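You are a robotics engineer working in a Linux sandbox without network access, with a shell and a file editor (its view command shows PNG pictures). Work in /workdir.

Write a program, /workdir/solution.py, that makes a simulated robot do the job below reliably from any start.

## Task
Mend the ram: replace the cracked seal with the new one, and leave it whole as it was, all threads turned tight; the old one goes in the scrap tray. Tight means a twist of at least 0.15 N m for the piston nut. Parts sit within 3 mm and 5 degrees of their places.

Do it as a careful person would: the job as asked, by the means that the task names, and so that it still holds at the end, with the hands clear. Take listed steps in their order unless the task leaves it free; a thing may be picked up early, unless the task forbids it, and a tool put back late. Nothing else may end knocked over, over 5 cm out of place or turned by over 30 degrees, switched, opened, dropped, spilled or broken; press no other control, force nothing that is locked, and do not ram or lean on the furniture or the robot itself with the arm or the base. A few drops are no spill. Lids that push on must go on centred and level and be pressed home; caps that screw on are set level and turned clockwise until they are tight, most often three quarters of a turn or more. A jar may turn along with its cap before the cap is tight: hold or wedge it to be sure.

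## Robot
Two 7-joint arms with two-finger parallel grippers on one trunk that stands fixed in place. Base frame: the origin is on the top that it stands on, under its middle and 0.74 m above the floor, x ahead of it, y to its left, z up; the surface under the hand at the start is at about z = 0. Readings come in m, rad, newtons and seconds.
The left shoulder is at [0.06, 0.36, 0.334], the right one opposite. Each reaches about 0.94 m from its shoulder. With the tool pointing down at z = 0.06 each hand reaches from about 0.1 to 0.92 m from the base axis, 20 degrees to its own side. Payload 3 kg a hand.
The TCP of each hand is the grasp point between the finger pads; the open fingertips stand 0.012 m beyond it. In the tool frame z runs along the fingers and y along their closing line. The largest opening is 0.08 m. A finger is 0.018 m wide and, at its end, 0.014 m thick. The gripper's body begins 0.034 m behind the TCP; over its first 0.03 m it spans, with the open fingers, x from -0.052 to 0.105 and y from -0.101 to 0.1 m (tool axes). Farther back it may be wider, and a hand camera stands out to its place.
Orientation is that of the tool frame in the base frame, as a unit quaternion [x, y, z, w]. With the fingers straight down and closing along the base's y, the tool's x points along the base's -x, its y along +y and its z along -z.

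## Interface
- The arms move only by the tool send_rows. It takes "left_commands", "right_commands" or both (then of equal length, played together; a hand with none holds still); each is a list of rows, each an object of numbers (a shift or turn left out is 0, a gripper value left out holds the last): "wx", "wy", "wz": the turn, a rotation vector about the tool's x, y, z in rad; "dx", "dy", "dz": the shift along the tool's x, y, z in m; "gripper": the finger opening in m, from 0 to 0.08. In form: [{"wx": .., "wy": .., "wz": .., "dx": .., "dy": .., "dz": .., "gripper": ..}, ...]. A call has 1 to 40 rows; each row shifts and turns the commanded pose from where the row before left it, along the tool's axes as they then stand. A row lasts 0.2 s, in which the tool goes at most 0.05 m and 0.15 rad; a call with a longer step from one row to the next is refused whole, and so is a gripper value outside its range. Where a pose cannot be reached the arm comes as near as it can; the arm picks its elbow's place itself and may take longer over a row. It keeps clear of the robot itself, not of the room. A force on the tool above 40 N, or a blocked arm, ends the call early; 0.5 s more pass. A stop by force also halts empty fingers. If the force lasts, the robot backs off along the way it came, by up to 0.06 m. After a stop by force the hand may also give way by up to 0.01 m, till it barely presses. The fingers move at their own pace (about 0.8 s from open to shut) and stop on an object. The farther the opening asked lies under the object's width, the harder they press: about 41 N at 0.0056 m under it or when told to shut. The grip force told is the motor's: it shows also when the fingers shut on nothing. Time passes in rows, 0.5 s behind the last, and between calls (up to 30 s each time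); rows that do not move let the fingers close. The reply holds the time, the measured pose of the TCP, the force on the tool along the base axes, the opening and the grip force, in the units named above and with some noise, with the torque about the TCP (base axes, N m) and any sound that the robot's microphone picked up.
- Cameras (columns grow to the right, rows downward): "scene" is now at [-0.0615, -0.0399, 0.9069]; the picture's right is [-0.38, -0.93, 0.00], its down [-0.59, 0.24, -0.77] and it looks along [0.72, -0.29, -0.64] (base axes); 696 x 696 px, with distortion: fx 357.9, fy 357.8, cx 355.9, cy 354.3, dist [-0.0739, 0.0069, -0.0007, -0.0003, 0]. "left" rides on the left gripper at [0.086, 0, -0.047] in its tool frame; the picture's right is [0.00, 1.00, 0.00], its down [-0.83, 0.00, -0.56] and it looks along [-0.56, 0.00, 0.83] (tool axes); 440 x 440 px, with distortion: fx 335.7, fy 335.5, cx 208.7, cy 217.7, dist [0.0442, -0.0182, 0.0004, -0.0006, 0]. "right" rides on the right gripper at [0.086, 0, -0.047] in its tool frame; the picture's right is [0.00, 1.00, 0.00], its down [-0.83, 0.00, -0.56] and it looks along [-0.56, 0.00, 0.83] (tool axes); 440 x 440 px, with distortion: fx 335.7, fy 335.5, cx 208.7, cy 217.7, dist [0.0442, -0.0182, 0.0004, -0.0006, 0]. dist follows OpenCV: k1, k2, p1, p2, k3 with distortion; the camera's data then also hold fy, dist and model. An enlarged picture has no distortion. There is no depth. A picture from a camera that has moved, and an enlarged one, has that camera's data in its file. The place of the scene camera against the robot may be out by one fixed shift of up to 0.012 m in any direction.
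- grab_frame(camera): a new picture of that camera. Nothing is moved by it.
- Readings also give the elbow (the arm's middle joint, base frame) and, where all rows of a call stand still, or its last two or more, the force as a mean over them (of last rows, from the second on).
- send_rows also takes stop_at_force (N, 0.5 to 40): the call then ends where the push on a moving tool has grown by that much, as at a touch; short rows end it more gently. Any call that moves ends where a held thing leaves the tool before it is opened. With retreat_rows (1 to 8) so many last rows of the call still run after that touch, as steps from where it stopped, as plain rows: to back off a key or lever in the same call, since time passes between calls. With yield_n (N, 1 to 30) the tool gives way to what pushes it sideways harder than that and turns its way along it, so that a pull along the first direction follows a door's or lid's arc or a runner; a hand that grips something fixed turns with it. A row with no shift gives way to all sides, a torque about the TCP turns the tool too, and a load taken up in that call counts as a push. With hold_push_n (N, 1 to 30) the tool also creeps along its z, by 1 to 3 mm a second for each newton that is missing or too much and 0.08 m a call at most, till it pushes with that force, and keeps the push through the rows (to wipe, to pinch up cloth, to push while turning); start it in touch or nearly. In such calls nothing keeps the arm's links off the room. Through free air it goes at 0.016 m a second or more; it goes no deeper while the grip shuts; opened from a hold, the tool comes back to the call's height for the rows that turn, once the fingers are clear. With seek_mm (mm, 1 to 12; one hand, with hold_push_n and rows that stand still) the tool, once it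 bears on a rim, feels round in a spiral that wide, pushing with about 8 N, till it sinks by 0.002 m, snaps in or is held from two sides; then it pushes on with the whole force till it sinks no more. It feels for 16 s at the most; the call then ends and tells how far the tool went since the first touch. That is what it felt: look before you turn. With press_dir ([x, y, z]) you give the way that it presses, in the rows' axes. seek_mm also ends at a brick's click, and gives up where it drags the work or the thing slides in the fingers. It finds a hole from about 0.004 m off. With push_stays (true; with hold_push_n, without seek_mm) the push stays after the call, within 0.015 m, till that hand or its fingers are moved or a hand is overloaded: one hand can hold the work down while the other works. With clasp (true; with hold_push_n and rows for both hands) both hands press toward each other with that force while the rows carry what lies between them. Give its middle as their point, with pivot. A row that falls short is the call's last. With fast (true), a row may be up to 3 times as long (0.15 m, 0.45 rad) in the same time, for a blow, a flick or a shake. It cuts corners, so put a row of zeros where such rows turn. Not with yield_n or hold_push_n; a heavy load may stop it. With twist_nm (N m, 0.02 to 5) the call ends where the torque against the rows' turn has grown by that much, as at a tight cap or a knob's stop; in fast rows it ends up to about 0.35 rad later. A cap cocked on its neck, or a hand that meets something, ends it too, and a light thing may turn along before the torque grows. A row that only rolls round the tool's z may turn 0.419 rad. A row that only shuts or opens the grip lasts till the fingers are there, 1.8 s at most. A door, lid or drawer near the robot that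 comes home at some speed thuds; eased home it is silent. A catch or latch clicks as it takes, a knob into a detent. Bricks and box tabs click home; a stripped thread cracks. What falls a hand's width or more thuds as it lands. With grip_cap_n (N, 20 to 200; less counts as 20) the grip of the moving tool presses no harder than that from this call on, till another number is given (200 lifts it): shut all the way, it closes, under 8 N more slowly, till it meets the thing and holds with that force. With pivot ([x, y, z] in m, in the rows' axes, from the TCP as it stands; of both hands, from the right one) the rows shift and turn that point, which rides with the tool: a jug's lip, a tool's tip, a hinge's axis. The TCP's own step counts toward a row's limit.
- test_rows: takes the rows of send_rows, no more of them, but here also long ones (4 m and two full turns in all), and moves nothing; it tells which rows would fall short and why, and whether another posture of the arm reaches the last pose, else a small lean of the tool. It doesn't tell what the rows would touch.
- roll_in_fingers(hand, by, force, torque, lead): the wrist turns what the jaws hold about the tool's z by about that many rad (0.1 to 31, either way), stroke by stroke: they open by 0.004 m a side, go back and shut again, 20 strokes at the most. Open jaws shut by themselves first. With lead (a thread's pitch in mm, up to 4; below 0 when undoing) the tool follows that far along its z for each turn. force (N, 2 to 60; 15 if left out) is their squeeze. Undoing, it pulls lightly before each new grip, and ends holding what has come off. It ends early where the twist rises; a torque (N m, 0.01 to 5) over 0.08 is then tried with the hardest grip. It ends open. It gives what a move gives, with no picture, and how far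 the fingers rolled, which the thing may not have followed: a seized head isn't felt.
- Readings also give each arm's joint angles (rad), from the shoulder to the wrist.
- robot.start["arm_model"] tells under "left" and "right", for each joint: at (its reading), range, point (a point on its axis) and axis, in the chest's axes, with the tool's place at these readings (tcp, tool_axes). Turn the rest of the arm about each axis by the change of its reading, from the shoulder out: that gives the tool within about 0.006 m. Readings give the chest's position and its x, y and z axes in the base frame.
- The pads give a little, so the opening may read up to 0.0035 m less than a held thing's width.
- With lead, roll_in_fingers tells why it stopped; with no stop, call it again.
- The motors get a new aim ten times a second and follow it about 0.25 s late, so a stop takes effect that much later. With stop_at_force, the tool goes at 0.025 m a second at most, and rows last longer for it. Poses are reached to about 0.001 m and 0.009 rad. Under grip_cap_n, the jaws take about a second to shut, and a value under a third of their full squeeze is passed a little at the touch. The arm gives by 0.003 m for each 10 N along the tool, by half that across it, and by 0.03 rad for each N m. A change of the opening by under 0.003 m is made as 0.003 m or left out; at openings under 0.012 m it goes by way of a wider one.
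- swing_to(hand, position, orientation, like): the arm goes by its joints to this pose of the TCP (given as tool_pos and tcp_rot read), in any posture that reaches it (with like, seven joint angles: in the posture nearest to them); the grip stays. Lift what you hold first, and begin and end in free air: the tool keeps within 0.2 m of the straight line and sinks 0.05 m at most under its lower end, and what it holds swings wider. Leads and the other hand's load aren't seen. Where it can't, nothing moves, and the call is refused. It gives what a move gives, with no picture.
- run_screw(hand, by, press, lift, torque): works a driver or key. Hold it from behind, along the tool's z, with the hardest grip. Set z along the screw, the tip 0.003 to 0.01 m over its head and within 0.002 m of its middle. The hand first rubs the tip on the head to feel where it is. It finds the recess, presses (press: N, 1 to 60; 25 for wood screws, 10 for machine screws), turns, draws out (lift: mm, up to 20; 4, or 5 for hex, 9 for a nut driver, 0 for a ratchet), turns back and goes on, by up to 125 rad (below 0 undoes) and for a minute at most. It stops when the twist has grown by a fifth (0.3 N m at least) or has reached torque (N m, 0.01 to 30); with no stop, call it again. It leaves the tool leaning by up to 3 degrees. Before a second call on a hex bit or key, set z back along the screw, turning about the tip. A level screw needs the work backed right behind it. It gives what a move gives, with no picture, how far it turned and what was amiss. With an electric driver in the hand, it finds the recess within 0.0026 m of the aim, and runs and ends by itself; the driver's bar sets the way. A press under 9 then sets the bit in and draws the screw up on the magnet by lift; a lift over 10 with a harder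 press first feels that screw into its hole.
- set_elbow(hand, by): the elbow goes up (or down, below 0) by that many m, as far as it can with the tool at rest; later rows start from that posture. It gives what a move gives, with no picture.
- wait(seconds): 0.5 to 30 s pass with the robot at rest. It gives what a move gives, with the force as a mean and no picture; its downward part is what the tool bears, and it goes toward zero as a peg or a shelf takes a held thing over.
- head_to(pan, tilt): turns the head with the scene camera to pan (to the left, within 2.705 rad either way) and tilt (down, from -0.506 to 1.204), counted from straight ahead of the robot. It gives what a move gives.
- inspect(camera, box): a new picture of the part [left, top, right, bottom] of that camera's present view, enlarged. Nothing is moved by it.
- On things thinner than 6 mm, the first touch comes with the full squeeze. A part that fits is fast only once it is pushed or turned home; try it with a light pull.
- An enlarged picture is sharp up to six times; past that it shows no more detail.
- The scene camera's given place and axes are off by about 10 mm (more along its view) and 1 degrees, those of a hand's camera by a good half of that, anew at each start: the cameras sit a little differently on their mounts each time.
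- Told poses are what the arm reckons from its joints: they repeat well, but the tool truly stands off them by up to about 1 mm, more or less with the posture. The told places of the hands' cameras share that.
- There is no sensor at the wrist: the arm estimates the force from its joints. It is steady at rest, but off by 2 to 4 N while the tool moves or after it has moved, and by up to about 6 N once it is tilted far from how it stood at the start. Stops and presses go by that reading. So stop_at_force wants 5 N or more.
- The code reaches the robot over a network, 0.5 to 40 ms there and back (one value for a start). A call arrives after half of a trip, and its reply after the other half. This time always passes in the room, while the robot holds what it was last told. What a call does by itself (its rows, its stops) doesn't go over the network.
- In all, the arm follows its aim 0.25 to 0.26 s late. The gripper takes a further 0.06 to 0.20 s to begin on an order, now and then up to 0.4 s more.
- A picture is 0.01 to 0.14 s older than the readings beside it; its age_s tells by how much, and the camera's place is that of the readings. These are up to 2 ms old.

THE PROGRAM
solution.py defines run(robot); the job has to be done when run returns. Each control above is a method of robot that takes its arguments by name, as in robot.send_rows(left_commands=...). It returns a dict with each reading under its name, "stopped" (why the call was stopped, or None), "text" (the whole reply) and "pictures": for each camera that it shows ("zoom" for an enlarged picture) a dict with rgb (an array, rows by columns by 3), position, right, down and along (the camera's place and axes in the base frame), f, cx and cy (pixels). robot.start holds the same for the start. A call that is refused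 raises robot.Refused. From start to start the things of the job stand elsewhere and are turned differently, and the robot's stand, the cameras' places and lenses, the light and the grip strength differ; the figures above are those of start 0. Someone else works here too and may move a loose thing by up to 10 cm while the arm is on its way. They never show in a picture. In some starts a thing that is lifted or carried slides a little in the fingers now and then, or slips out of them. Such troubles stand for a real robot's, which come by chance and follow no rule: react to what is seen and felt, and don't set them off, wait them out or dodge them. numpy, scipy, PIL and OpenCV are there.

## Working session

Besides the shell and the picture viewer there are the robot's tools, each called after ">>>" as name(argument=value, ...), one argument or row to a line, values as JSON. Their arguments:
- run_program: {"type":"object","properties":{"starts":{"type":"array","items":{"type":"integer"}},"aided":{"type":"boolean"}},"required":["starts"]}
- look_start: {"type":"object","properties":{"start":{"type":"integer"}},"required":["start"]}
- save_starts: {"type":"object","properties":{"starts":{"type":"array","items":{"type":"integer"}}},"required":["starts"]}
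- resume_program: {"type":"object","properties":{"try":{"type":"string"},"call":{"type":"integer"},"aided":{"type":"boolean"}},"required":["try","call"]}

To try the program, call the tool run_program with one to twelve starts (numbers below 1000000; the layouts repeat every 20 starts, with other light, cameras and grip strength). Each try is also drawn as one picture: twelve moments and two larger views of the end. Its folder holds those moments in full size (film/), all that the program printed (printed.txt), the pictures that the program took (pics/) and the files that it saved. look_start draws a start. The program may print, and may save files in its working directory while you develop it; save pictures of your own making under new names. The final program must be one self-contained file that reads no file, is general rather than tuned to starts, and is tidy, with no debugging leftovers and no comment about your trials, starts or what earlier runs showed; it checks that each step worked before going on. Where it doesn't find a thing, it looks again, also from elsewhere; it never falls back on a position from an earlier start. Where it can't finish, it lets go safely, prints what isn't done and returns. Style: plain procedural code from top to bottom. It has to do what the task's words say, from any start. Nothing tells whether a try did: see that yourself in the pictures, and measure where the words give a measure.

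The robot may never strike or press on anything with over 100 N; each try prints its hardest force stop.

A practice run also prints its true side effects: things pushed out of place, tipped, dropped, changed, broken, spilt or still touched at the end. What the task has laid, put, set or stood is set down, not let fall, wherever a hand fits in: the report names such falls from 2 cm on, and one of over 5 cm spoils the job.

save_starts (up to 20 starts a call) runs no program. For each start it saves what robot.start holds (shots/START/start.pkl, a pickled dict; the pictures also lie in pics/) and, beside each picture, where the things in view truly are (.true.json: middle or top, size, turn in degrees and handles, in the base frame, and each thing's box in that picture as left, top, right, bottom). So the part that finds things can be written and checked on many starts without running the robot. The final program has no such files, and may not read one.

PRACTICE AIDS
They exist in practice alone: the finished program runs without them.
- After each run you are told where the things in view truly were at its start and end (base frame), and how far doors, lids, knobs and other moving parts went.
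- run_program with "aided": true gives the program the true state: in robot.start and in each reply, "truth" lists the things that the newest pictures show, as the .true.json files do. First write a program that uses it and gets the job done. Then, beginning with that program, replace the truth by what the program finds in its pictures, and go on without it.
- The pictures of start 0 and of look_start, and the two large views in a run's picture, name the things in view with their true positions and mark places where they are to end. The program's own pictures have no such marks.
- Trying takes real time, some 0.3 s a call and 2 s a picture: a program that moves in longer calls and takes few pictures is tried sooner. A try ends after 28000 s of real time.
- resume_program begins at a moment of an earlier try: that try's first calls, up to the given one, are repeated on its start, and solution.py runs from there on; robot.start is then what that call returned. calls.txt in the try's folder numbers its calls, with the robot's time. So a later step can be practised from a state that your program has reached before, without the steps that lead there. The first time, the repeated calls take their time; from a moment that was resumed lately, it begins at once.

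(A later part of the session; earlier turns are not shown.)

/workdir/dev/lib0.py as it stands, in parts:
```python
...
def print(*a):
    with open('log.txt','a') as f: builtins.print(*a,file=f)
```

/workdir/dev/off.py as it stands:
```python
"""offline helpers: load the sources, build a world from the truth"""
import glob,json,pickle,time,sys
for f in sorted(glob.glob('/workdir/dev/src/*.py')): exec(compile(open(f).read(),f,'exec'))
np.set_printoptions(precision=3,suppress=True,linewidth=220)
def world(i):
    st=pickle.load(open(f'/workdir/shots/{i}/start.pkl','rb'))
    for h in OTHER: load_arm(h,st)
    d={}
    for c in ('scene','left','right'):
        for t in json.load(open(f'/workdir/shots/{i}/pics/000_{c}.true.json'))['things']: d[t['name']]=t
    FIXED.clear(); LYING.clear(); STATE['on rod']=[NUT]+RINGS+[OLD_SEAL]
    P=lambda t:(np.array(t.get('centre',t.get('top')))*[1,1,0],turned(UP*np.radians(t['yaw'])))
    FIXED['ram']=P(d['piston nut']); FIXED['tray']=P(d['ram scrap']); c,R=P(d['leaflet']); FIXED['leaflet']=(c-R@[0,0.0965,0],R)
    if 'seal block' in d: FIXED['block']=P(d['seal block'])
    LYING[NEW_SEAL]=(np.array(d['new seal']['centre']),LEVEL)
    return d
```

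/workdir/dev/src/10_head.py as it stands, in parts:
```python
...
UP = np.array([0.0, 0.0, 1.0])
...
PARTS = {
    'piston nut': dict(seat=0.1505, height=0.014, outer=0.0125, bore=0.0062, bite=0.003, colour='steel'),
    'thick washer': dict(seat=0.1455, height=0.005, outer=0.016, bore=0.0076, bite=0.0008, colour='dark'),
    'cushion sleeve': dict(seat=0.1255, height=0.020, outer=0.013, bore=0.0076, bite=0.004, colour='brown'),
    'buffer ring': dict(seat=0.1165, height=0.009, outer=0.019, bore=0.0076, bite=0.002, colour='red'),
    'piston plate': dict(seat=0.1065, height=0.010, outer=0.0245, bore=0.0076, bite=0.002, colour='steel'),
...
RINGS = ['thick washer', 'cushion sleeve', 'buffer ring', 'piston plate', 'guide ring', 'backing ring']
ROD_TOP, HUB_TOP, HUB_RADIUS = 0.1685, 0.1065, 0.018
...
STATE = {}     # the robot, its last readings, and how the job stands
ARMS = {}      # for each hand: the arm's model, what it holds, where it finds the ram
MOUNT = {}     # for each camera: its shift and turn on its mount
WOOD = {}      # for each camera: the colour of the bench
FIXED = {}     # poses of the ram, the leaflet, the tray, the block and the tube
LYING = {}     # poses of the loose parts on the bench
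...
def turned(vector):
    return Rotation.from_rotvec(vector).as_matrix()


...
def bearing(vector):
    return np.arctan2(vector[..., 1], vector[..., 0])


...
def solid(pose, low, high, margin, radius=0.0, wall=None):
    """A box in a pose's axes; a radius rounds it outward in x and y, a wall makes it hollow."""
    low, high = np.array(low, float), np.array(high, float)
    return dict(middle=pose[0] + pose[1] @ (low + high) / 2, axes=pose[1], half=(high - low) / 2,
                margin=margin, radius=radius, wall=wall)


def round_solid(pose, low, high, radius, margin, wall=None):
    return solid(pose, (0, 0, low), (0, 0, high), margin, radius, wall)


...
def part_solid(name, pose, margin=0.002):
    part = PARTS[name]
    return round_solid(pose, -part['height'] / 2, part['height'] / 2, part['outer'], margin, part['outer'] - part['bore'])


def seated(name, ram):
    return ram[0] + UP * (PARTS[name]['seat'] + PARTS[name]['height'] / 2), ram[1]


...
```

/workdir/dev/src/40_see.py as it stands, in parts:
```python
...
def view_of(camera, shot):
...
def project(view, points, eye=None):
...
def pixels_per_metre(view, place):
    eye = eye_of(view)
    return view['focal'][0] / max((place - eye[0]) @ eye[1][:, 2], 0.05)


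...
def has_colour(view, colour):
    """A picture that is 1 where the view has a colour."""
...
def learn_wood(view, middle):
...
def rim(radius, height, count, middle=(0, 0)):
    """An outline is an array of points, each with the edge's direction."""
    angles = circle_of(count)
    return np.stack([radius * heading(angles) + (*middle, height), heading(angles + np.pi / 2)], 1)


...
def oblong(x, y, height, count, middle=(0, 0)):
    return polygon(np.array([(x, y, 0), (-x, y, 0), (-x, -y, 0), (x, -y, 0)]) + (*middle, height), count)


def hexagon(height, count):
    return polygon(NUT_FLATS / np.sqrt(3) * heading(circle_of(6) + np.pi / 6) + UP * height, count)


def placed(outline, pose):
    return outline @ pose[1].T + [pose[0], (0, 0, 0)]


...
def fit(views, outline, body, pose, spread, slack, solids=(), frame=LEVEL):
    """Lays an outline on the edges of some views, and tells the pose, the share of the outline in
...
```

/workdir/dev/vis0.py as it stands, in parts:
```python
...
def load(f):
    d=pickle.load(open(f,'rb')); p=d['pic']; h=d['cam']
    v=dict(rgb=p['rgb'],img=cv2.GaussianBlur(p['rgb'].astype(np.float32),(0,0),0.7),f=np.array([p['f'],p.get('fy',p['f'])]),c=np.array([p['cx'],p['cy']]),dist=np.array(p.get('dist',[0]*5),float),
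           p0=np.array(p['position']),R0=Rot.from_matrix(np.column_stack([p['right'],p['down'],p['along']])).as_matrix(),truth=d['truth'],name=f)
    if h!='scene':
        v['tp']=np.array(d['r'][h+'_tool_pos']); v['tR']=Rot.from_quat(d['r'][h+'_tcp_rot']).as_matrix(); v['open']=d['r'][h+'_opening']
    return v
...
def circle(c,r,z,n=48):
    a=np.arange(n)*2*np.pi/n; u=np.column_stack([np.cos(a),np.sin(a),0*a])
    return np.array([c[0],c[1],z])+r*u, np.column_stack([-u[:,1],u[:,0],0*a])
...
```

View /workdir/v/a.png

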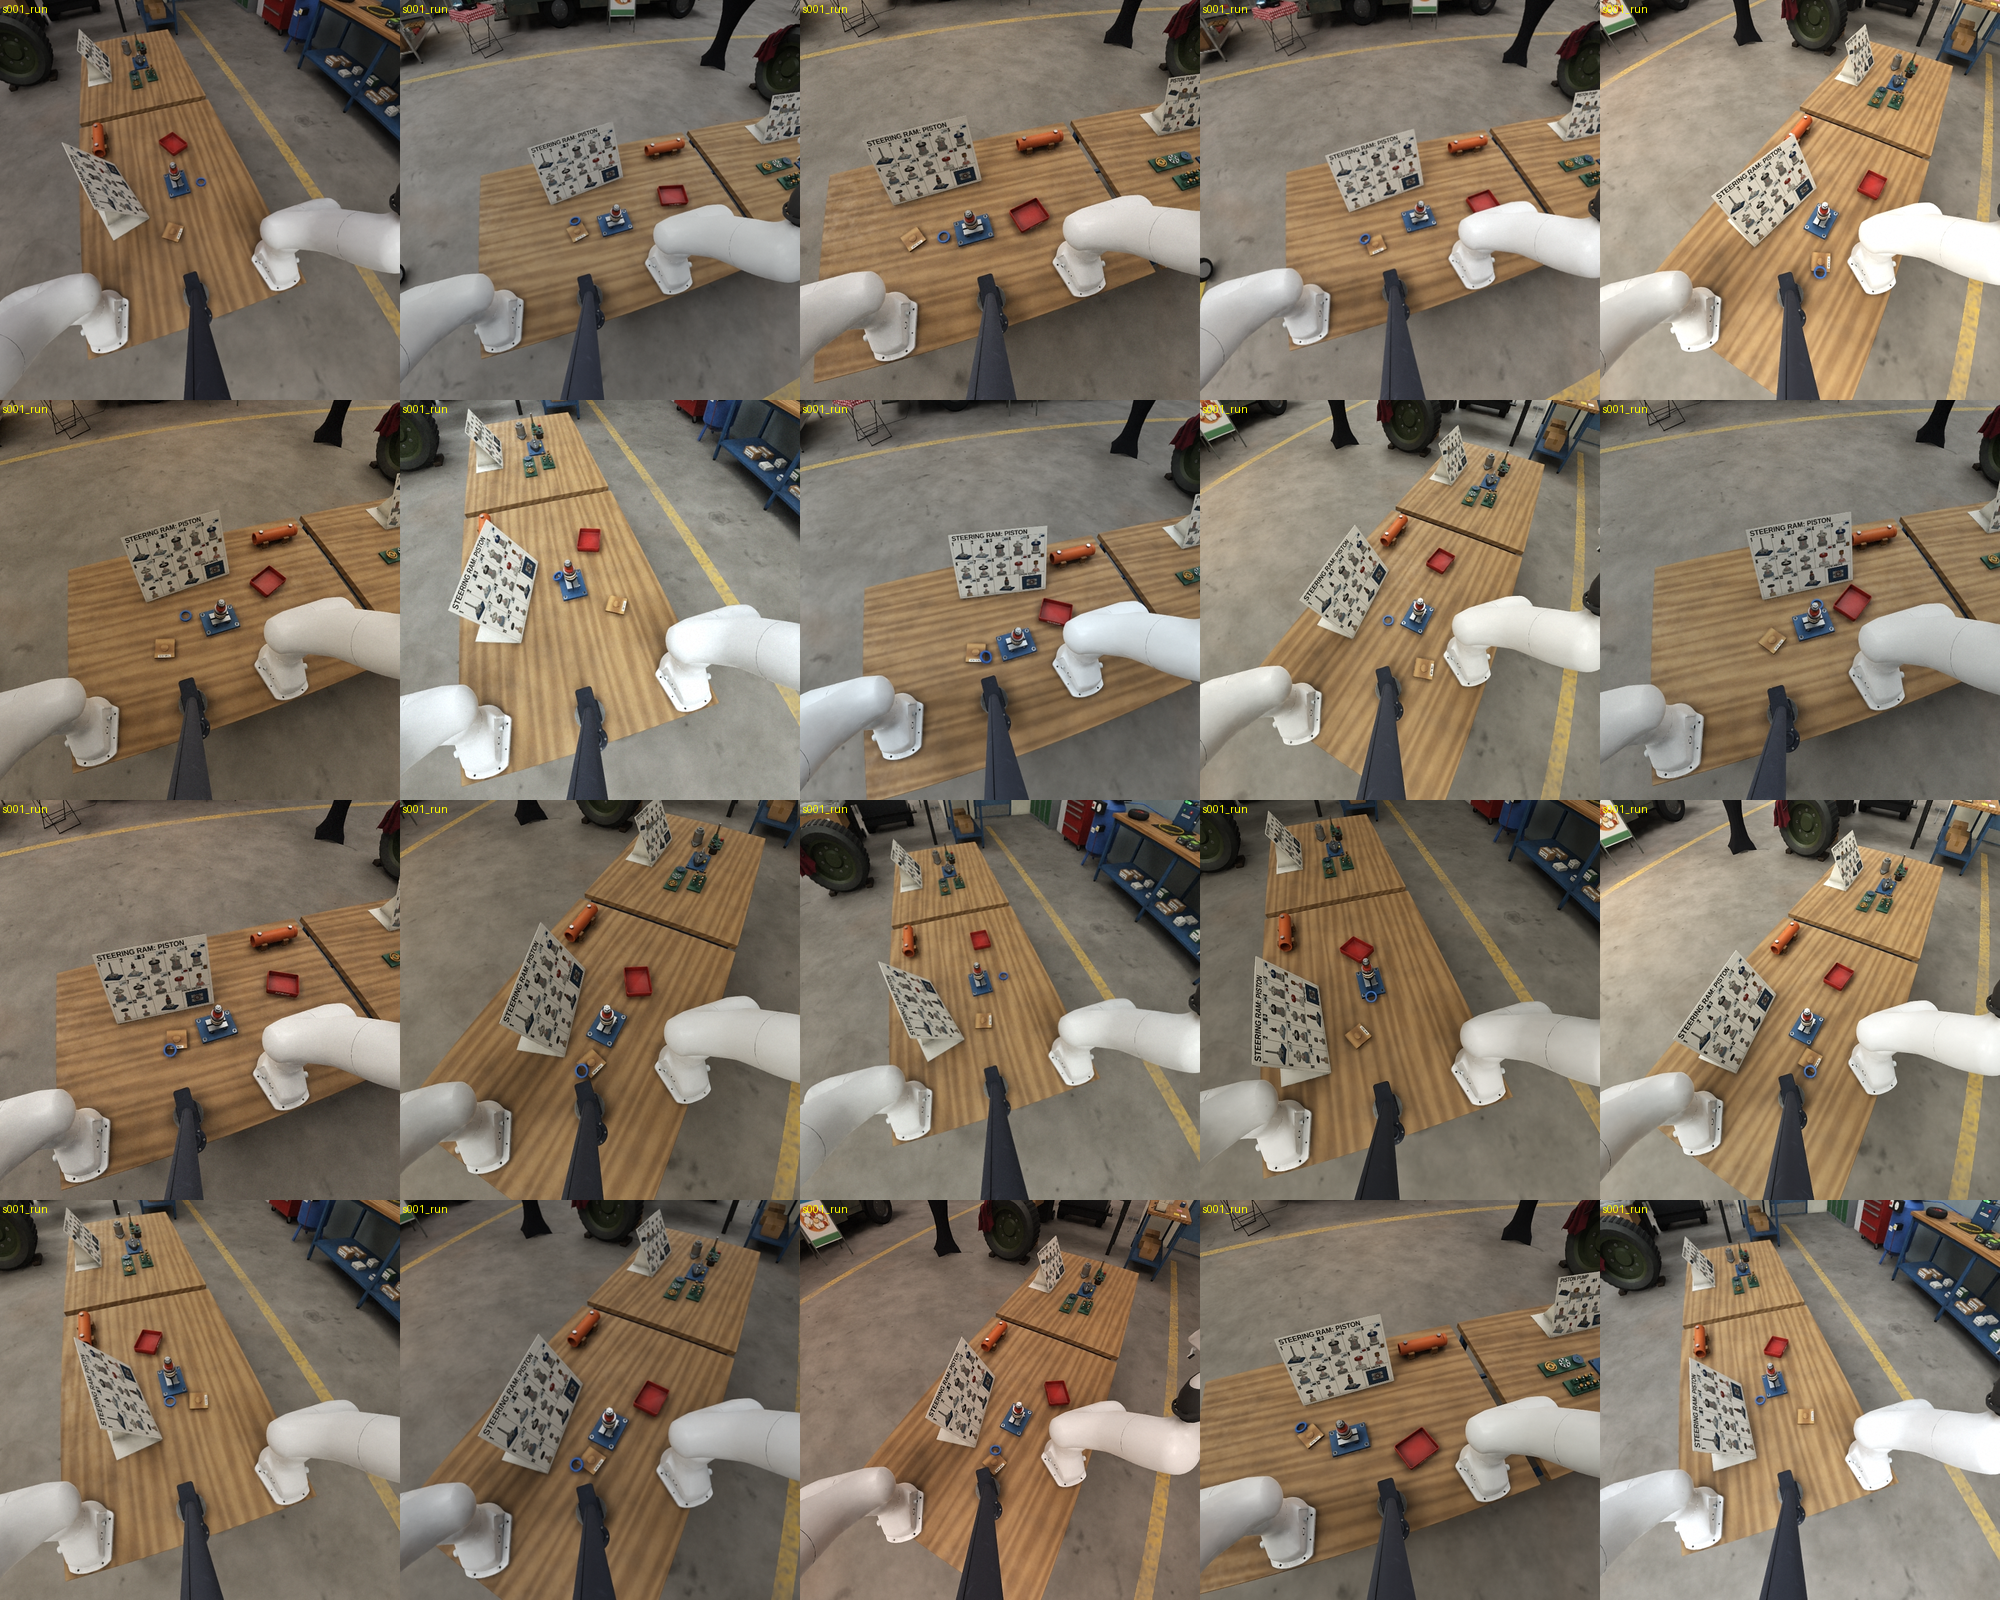

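```bash
cd /workdir && cat >> dev/off.py <<'EOF'

def shot(f,mount=False):
    """loads a saved picture as a view"""
    D=pickle.load(open(f,'rb')); STATE['readings']=D['r']
    if mount:
        MOUNT.update(D['MOUNT']); WOOD.update(D['WOOD']); FIXED.clear(); FIXED.update(D['FIXED']); LYING.clear(); LYING.update(D['LYING']); ARMS.update(D['ARMS']); STATE.update(D['STATE'])
    v=view_of(D['cam'],D['pic']); v['rgb']=np.array(D['pic']['rgb']); v['truth']=D['truth']; v['file']=f; return v
def truth(i):
    d={}
    for f in sorted(glob.glob(f'/workdir/ds/{i}/s*.pkl')):
        for t in pickle.load(open(f,'rb'))['truth']: d[t['name']]=t
    return d
def TP(t,z=0): return np.array(t.get('centre',t.get('top')))*[1,1,z],turned(UP*np.radians(t['yaw']))
def draw(v,items,scale=2,box=None):
    im=cv2.resize(v['rgb'],None,fx=scale,fy=scale,interpolation=cv2.INTER_CUBIC)
    for k,it in enumerate(items):
        pts=it[:,0] if it.ndim==3 else it
        for p in project(v,pts): cv2.circle(im,tuple(int(round(x*16)) for x in (p+0.5)*scale-0.5),16,[(0,255,0),(255,0,255),(0,255,255),(255,255,0),(255,0,0)][k%5],-1,cv2.LINE_AA,4)
    if box is not None:
        c=((project(v,box[0])+0.5)*scale).astype(int); h=int(box[1]*pixels_per_metre(v,box[0])*scale)
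        im=cv2.copyMakeBorder(im,h,h,h,h,cv2.BORDER_CONSTANT); c=np.clip(c,0,len(im)-2*h); im=im[c[1]:c[1]+2*h,c[0]:c[0]+2*h]
    return im
def sheet(ims,cols,size,out='/workdir/v/a.png'):
    rows=(len(ims)+cols-1)//cols; M=np.zeros((rows*size,cols*size,3),np.uint8)
    for k,im in enumerate(ims): M[k//cols*size:(k//cols+1)*size,k%cols*size:(k%cols+1)*size]=cv2.resize(im,(size,size),interpolation=cv2.INTER_AREA if len(im)>size else cv2.INTER_CUBIC)
    cv2.imwrite(out,M[...,::-1])
def fresh():
    for c in ('scene','left','right'): MOUNT[c]=np.zeros(6)
EOF
cat > dev/t1.py <<'EOF'
exec(open('/workdir/dev/off.py').read())
ims=[]
for i in (0,4,5,11,13,17):
    fresh(); v=shot(f'ds/{i}/s001_run.pkl'); learn_wood(v,np.array([0.35,-0.1,0]))
    im=v['rgb']//3
    for c,col in (('wood',(90,60,20)),('white',(255,255,255)),('dark',(90,90,90)),('blue',(0,0,255)),('red',(255,0,0)),('orange',(255,160,0))): im[has_colour(v,c)>0]=col
    ims.append(im)
sheet(ims,3,640)
print(truth(7).keys()); print(truth(7)['ram tube'],truth(7)['seal block'],truth(7)['new seal'],truth(7)['leaflet'])
print([ (i,'ram tube' in truth(i),'seal block' in truth(i)) for i in range(20)])
EOF
python dev/t1.py
```

```text
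dict_keys(['new seal', 'guide ring', 'piston plate', 'buffer ring', 'thick washer', 'piston nut', 'cracked seal', 'ram scrap', 'piston body', 'backing ring', 'cushion sleeve', 'seal block', 'leaflet', 'scrap tray', 'ram tube'])
{'name': 'ram tube', 'centre': [0.56, -0.59, 0.049], 'size': [0.073, 0.062, 0.24], 'yaw': 0.0, 'tilt': 90, 'foot_top_z': [0.012, 0.085]} {'name': 'seal block', 'centre': [0.204, 0.023, 0.008], 'size': [0.08, 0.08, 0.016], 'yaw': -107.0, 'tilt': 0, 'foot_top_z': [0.0, 0.016]} {'name': 'new seal', 'centre': [0.172, -0.012, 0.016], 'size': [0.051, 0.051, 0.01], 'yaw': -97.0, 'tilt': 28, 'foot_top_z': [-0.002, 0.034]} {'name': 'leaflet', 'centre': [0.546, -0.188, 0.133], 'size': [0.42, 0.193, 0.265], 'yaw': -99.0, 'tilt': 0, 'foot_top_z': [0.0, 0.265]}
[(0, False, True), (1, True, True), (2, True, True), (3, True, True), (4, False, True), (5, True, True), (6, False, True), (7, True, True), (8, True, True), (9, False, True), (10, True, True), (11, True, True), (12, False, True), (13, False, True), (14, True, True), (15, True, True), (16, False, True), (17, False, True), (18, False, True), (19, False, True)]
```

View /workdir/v/a.png

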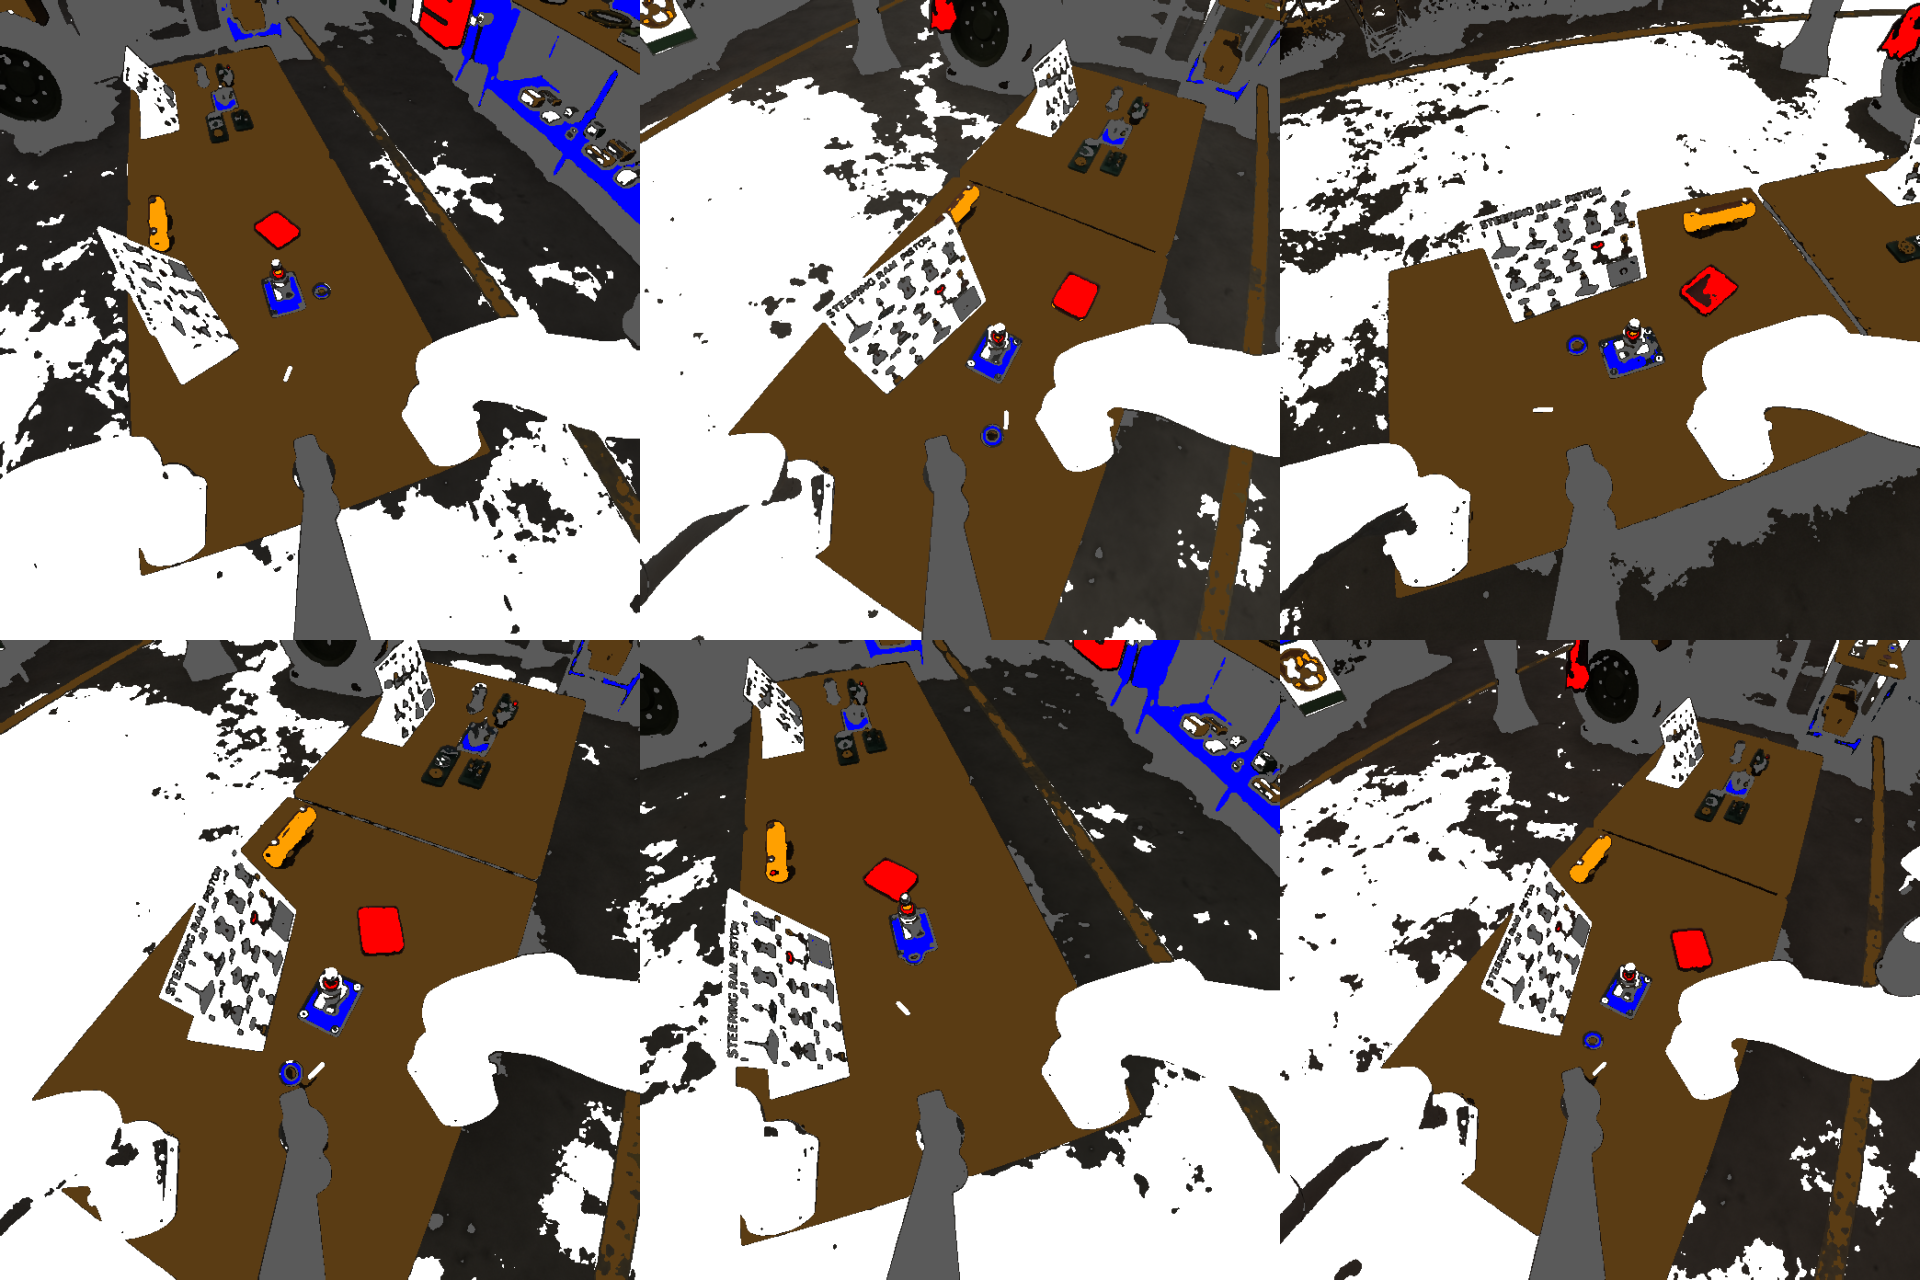

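```bash
cd /workdir && cat > dev/t2.py <<'EOF'
exec(open('/workdir/dev/off.py').read())
def groups():
    g={'plate':oblong(0.074,0.0543,0.0135,10),
     'bolts':np.concatenate([rim(0.008,0.015,12,(x,y)) for x in (-0.0627,0.0627) for y in (-0.0428,0.0428)]),
     'clamp':np.concatenate([oblong(0.0395,0.011,0.0385,5,(0,y)) for y in (-0.01435,0.01435)]),
     'rod':rim(0.005,ROD_TOP,16),'hex':hexagon(0.1645,3)}
    for n in ('thick washer','buffer ring','piston plate'): g[n]=rim(PARTS[n]['outer'],PARTS[n]['seat']+PARTS[n]['height'],24)
    return g
G=groups(); O=np.concatenate(list(G.values()))
def body(p): return [round_solid(p,0.03,ROD_TOP,0.006,0),round_solid(p,0.06,0.1065,0.025,0),solid(p,(-0.0395,-0.0254,0),(0.0395,0.0254,0.0385),0),round_solid(p,0.15,0.1645,0.0095,0)]+[part_solid(n,seated(n,p)) for n in RINGS]
ims=[]
for i in range(20):
    world(i); fresh(); T=truth(i); tp=TP(T['piston nut'])
    V=[shot(f) for f in sorted(glob.glob(f'ds/{i}/s*.pkl'))]
    for h,vs in (('right',V[2:6]),('left',V[7:11])):
        assert all(v['camera']==h for v in vs),(i,[v['camera'] for v in V])
        t=time.time()
        p=tp
        p,found,seen=fit(vs,O,body,p,(0.005,0.005,0.001,0,0,0.03,0.005,0.005,0.005,0.012,0.012,0.012),0.01)
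        p,found,seen=fit(vs,O,body,p,(0.005,0.005,0.001,0,0,0.03,0.005,0.005,0.005,0.012,0.012,0.012),0.003)
        print(i,h,(p[0]-tp[0])*1000,round(np.degrees(bearing(p[1][:,0])-bearing(tp[1][:,0])),2),MOUNT[h]*1000,round(found,2),round(seen,2),round(time.time()-t,1))
        if i in (0,1,2): ims+=[draw(v,[placed(O,p)],3,(p[0]+UP*0.06,0.075)) for v in vs[:2]]
sheet(ims,4,480)
EOF
python dev/t2.py
```

```text
0 right [-1.011  0.74  -0.66 ] -0.14 [ 0.047  0.881 -2.068 -0.079 -7.227  2.648] 0.82 0.81 0.3
0 left [-1.122  0.082  0.125] -0.14 [-3.393  4.437  0.778  5.184 13.095  2.692] 0.88 0.83 0.3
1 right [-0.442  0.79   0.195] -0.0 [-1.241  2.931  5.867 -7.957 -0.652 -5.401] 0.86 0.86 0.3
1 left [-0.17   1.043 -0.543] -0.05 [-2.719  1.593 -1.828  2.24  -4.038 -1.804] 0.89 0.79 0.3
2 right [-0.494 -0.761 -0.925] 0.13 [  3.48    4.331  -6.099   4.961   4.637 -11.818] 0.85 0.85 0.3
2 left [-0.717 -0.471 -0.73 ] 0.25 [ 4.481  1.907  0.032 -4.783 -3.053 -3.616] 0.89 0.81 0.3
3 right [0.658 0.459 0.063] -0.05 [  0.743   0.199   3.618  -1.478 -12.891  -2.298] 0.89 0.86 0.3
3 left [-0.135  0.915  0.298] -0.18 [-3.882  1.945  8.323 -1.217 -3.289 -4.737] 0.89 0.79 0.3
4 right [0.336 0.001 0.359] -0.6 [-4.979 -0.772  7.926  7.374 -3.796  3.954] 0.92 0.85 0.3
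4 left [ 0.404  0.56  -0.338] -0.16 [-3.173  2.156  8.316  1.792  0.778  9.994] 0.91 0.8 0.3
5 right [ 0.66  -0.16  -0.022] 0.27 [-1.059 -0.369 -2.431 -9.459 22.933 -8.983] 0.64 0.86 0.3
5 left [0.977 0.388 0.022] 0.24 [-0.703 -3.07   2.964  8.43   3.735 -1.003] 0.91 0.8 0.3
6 right [ 1.143  0.054 -0.733] -0.11 [-4.568 -0.664  8.462  7.504 -6.039 -5.42 ] 0.82 0.81 0.3
6 left [1.423 0.827 0.028] -0.09 [  6.29    0.667  -0.834   6.746 -29.531  -3.472] 0.36 0.83 0.3
7 right [-1.394 -0.388 -0.03 ] -0.01 [-0.182  1.499 -1.276  4.895 -7.326  4.779] 0.9 0.86 0.4
7 left [-1.066 -0.748 -0.831] 0.05 [-3.983 -4.926  1.933 -1.936 -0.971  1.388] 0.89 0.85 0.3
8 right [ 0.965 -0.985  0.402] 0.34 [-8.215  1.032  7.354 -0.819  2.919 -0.946] 0.88 0.85 0.3
8 left [1.225 0.115 0.315] 0.32 [ 8.091  6.76  -4.916  3.511 -1.894  2.953] 0.86 0.81 0.3
9 right [ 0.216 -0.467  0.19 ] 0.49 [ -3.54    1.383   3.205  -5.353 -15.04   -4.593] 0.73 0.86 0.3
9 left [ 1.215 -0.992 -0.061] 0.25 [-5.128  5.666  2.958  6.307  4.474  0.606] 0.85 0.79 0.3
10 right [ 0.641 -0.594  0.22 ] 0.16 [ -2.602  -1.636   5.497 -16.974   3.277 -18.729] 0.62 0.86 0.4
10 left [ 0.509 -1.369 -0.818] 0.11 [-2.692  0.545  1.43   1.913 -8.646 -6.597] 0.77 0.79 0.3
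11 right [ 0.438 -0.255  0.561] -0.25 [  4.177  -1.864   7.242  -4.355 -46.845   7.631] 0.55 0.85 0.3
11 left [ 0.825 -0.103  0.171] 0.13 [ -3.091   2.045   5.572  12.442 -14.342  13.527] 0.38 0.81 0.3
12 right [-0.003 -0.622 -0.638] -0.02 [ 0.23  -2.136  3.68   5.819 -4.55  -0.759] 0.91 0.81 0.3
12 left [ 0.27  -0.731 -0.07 ] -0.08 [-5.034  0.386  1.283  5.037 -5.376 -4.331] 0.87 0.83 0.3
13 right [-0.497 -0.963 -1.016] -0.07 [-1.055  3.615 -3.712  9.257 -3.968  7.189] 0.83 0.81 0.3
13 left [ 0.457 -0.715 -0.7  ] 0.04 [ -5.701  -2.169   5.748  -1.966   1.146 -11.908] 0.23 0.83 0.3
14 right [ 0.643 -0.748 -1.109] -0.14 [-3.776 -0.646  5.019  7.718 -2.695 -6.021] 0.91 0.85 0.3
14 left [ 1.037 -0.371 -0.893] -0.06 [ 9.383 -1.118 -8.149  8.161 -1.832  2.536] 0.88 0.81 0.3
15 right [-0.19  -0.851 -0.746] -0.03 [ -5.385   1.118  15.882   2.048 -14.024   7.753] 0.83 0.8 0.3
15 left [-0.255 -0.444 -0.304] -0.23 [ -3.724   2.89    1.704 -10.517  -5.996   0.762] 0.81 0.83 0.3
16 right [-0.224 -0.134 -1.378] -0.11 [ 2.395  3.57  -5.343 10.981 -1.308 -6.861] 0.89 0.85 0.3
16 left [ 0.824  0.282 -0.472] 0.01 [-1.791  0.713  2.999  1.504  2.185  0.89 ] 0.89 0.81 0.3
17 right [-0.847 -0.884 -0.402] 0.38 [  5.491  -1.144  -8.901 -16.082  18.406 -17.169] 0.64 0.86 0.3
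17 left [-0.912 -0.776 -0.054] 0.19 [  2.271   0.414   0.068 -11.638 -18.806  -6.041] 0.28 0.8 0.3
18 right [-0.382  1.071 -0.269] -0.26 [-4.202 -4.183  1.78  -1.385  0.431  0.277] 0.86 0.83 0.3
18 left [-0.132  0.835 -0.27 ] -0.15 [-1.176  3.713  0.795 -7.23   9.225 -6.834] 0.89 0.81 0.3
19 right [-0.807 -0.511 -0.872] 0.22 [ -4.457  -1.315   8.881 -19.412 -10.988 -14.112] 0.35 0.81 0.3
19 left [-0.477 -0.985  0.246] 0.0 [  7.992  -6.649  -7.056 -11.892  -1.52    2.059] 0.85 0.83 0.3
```

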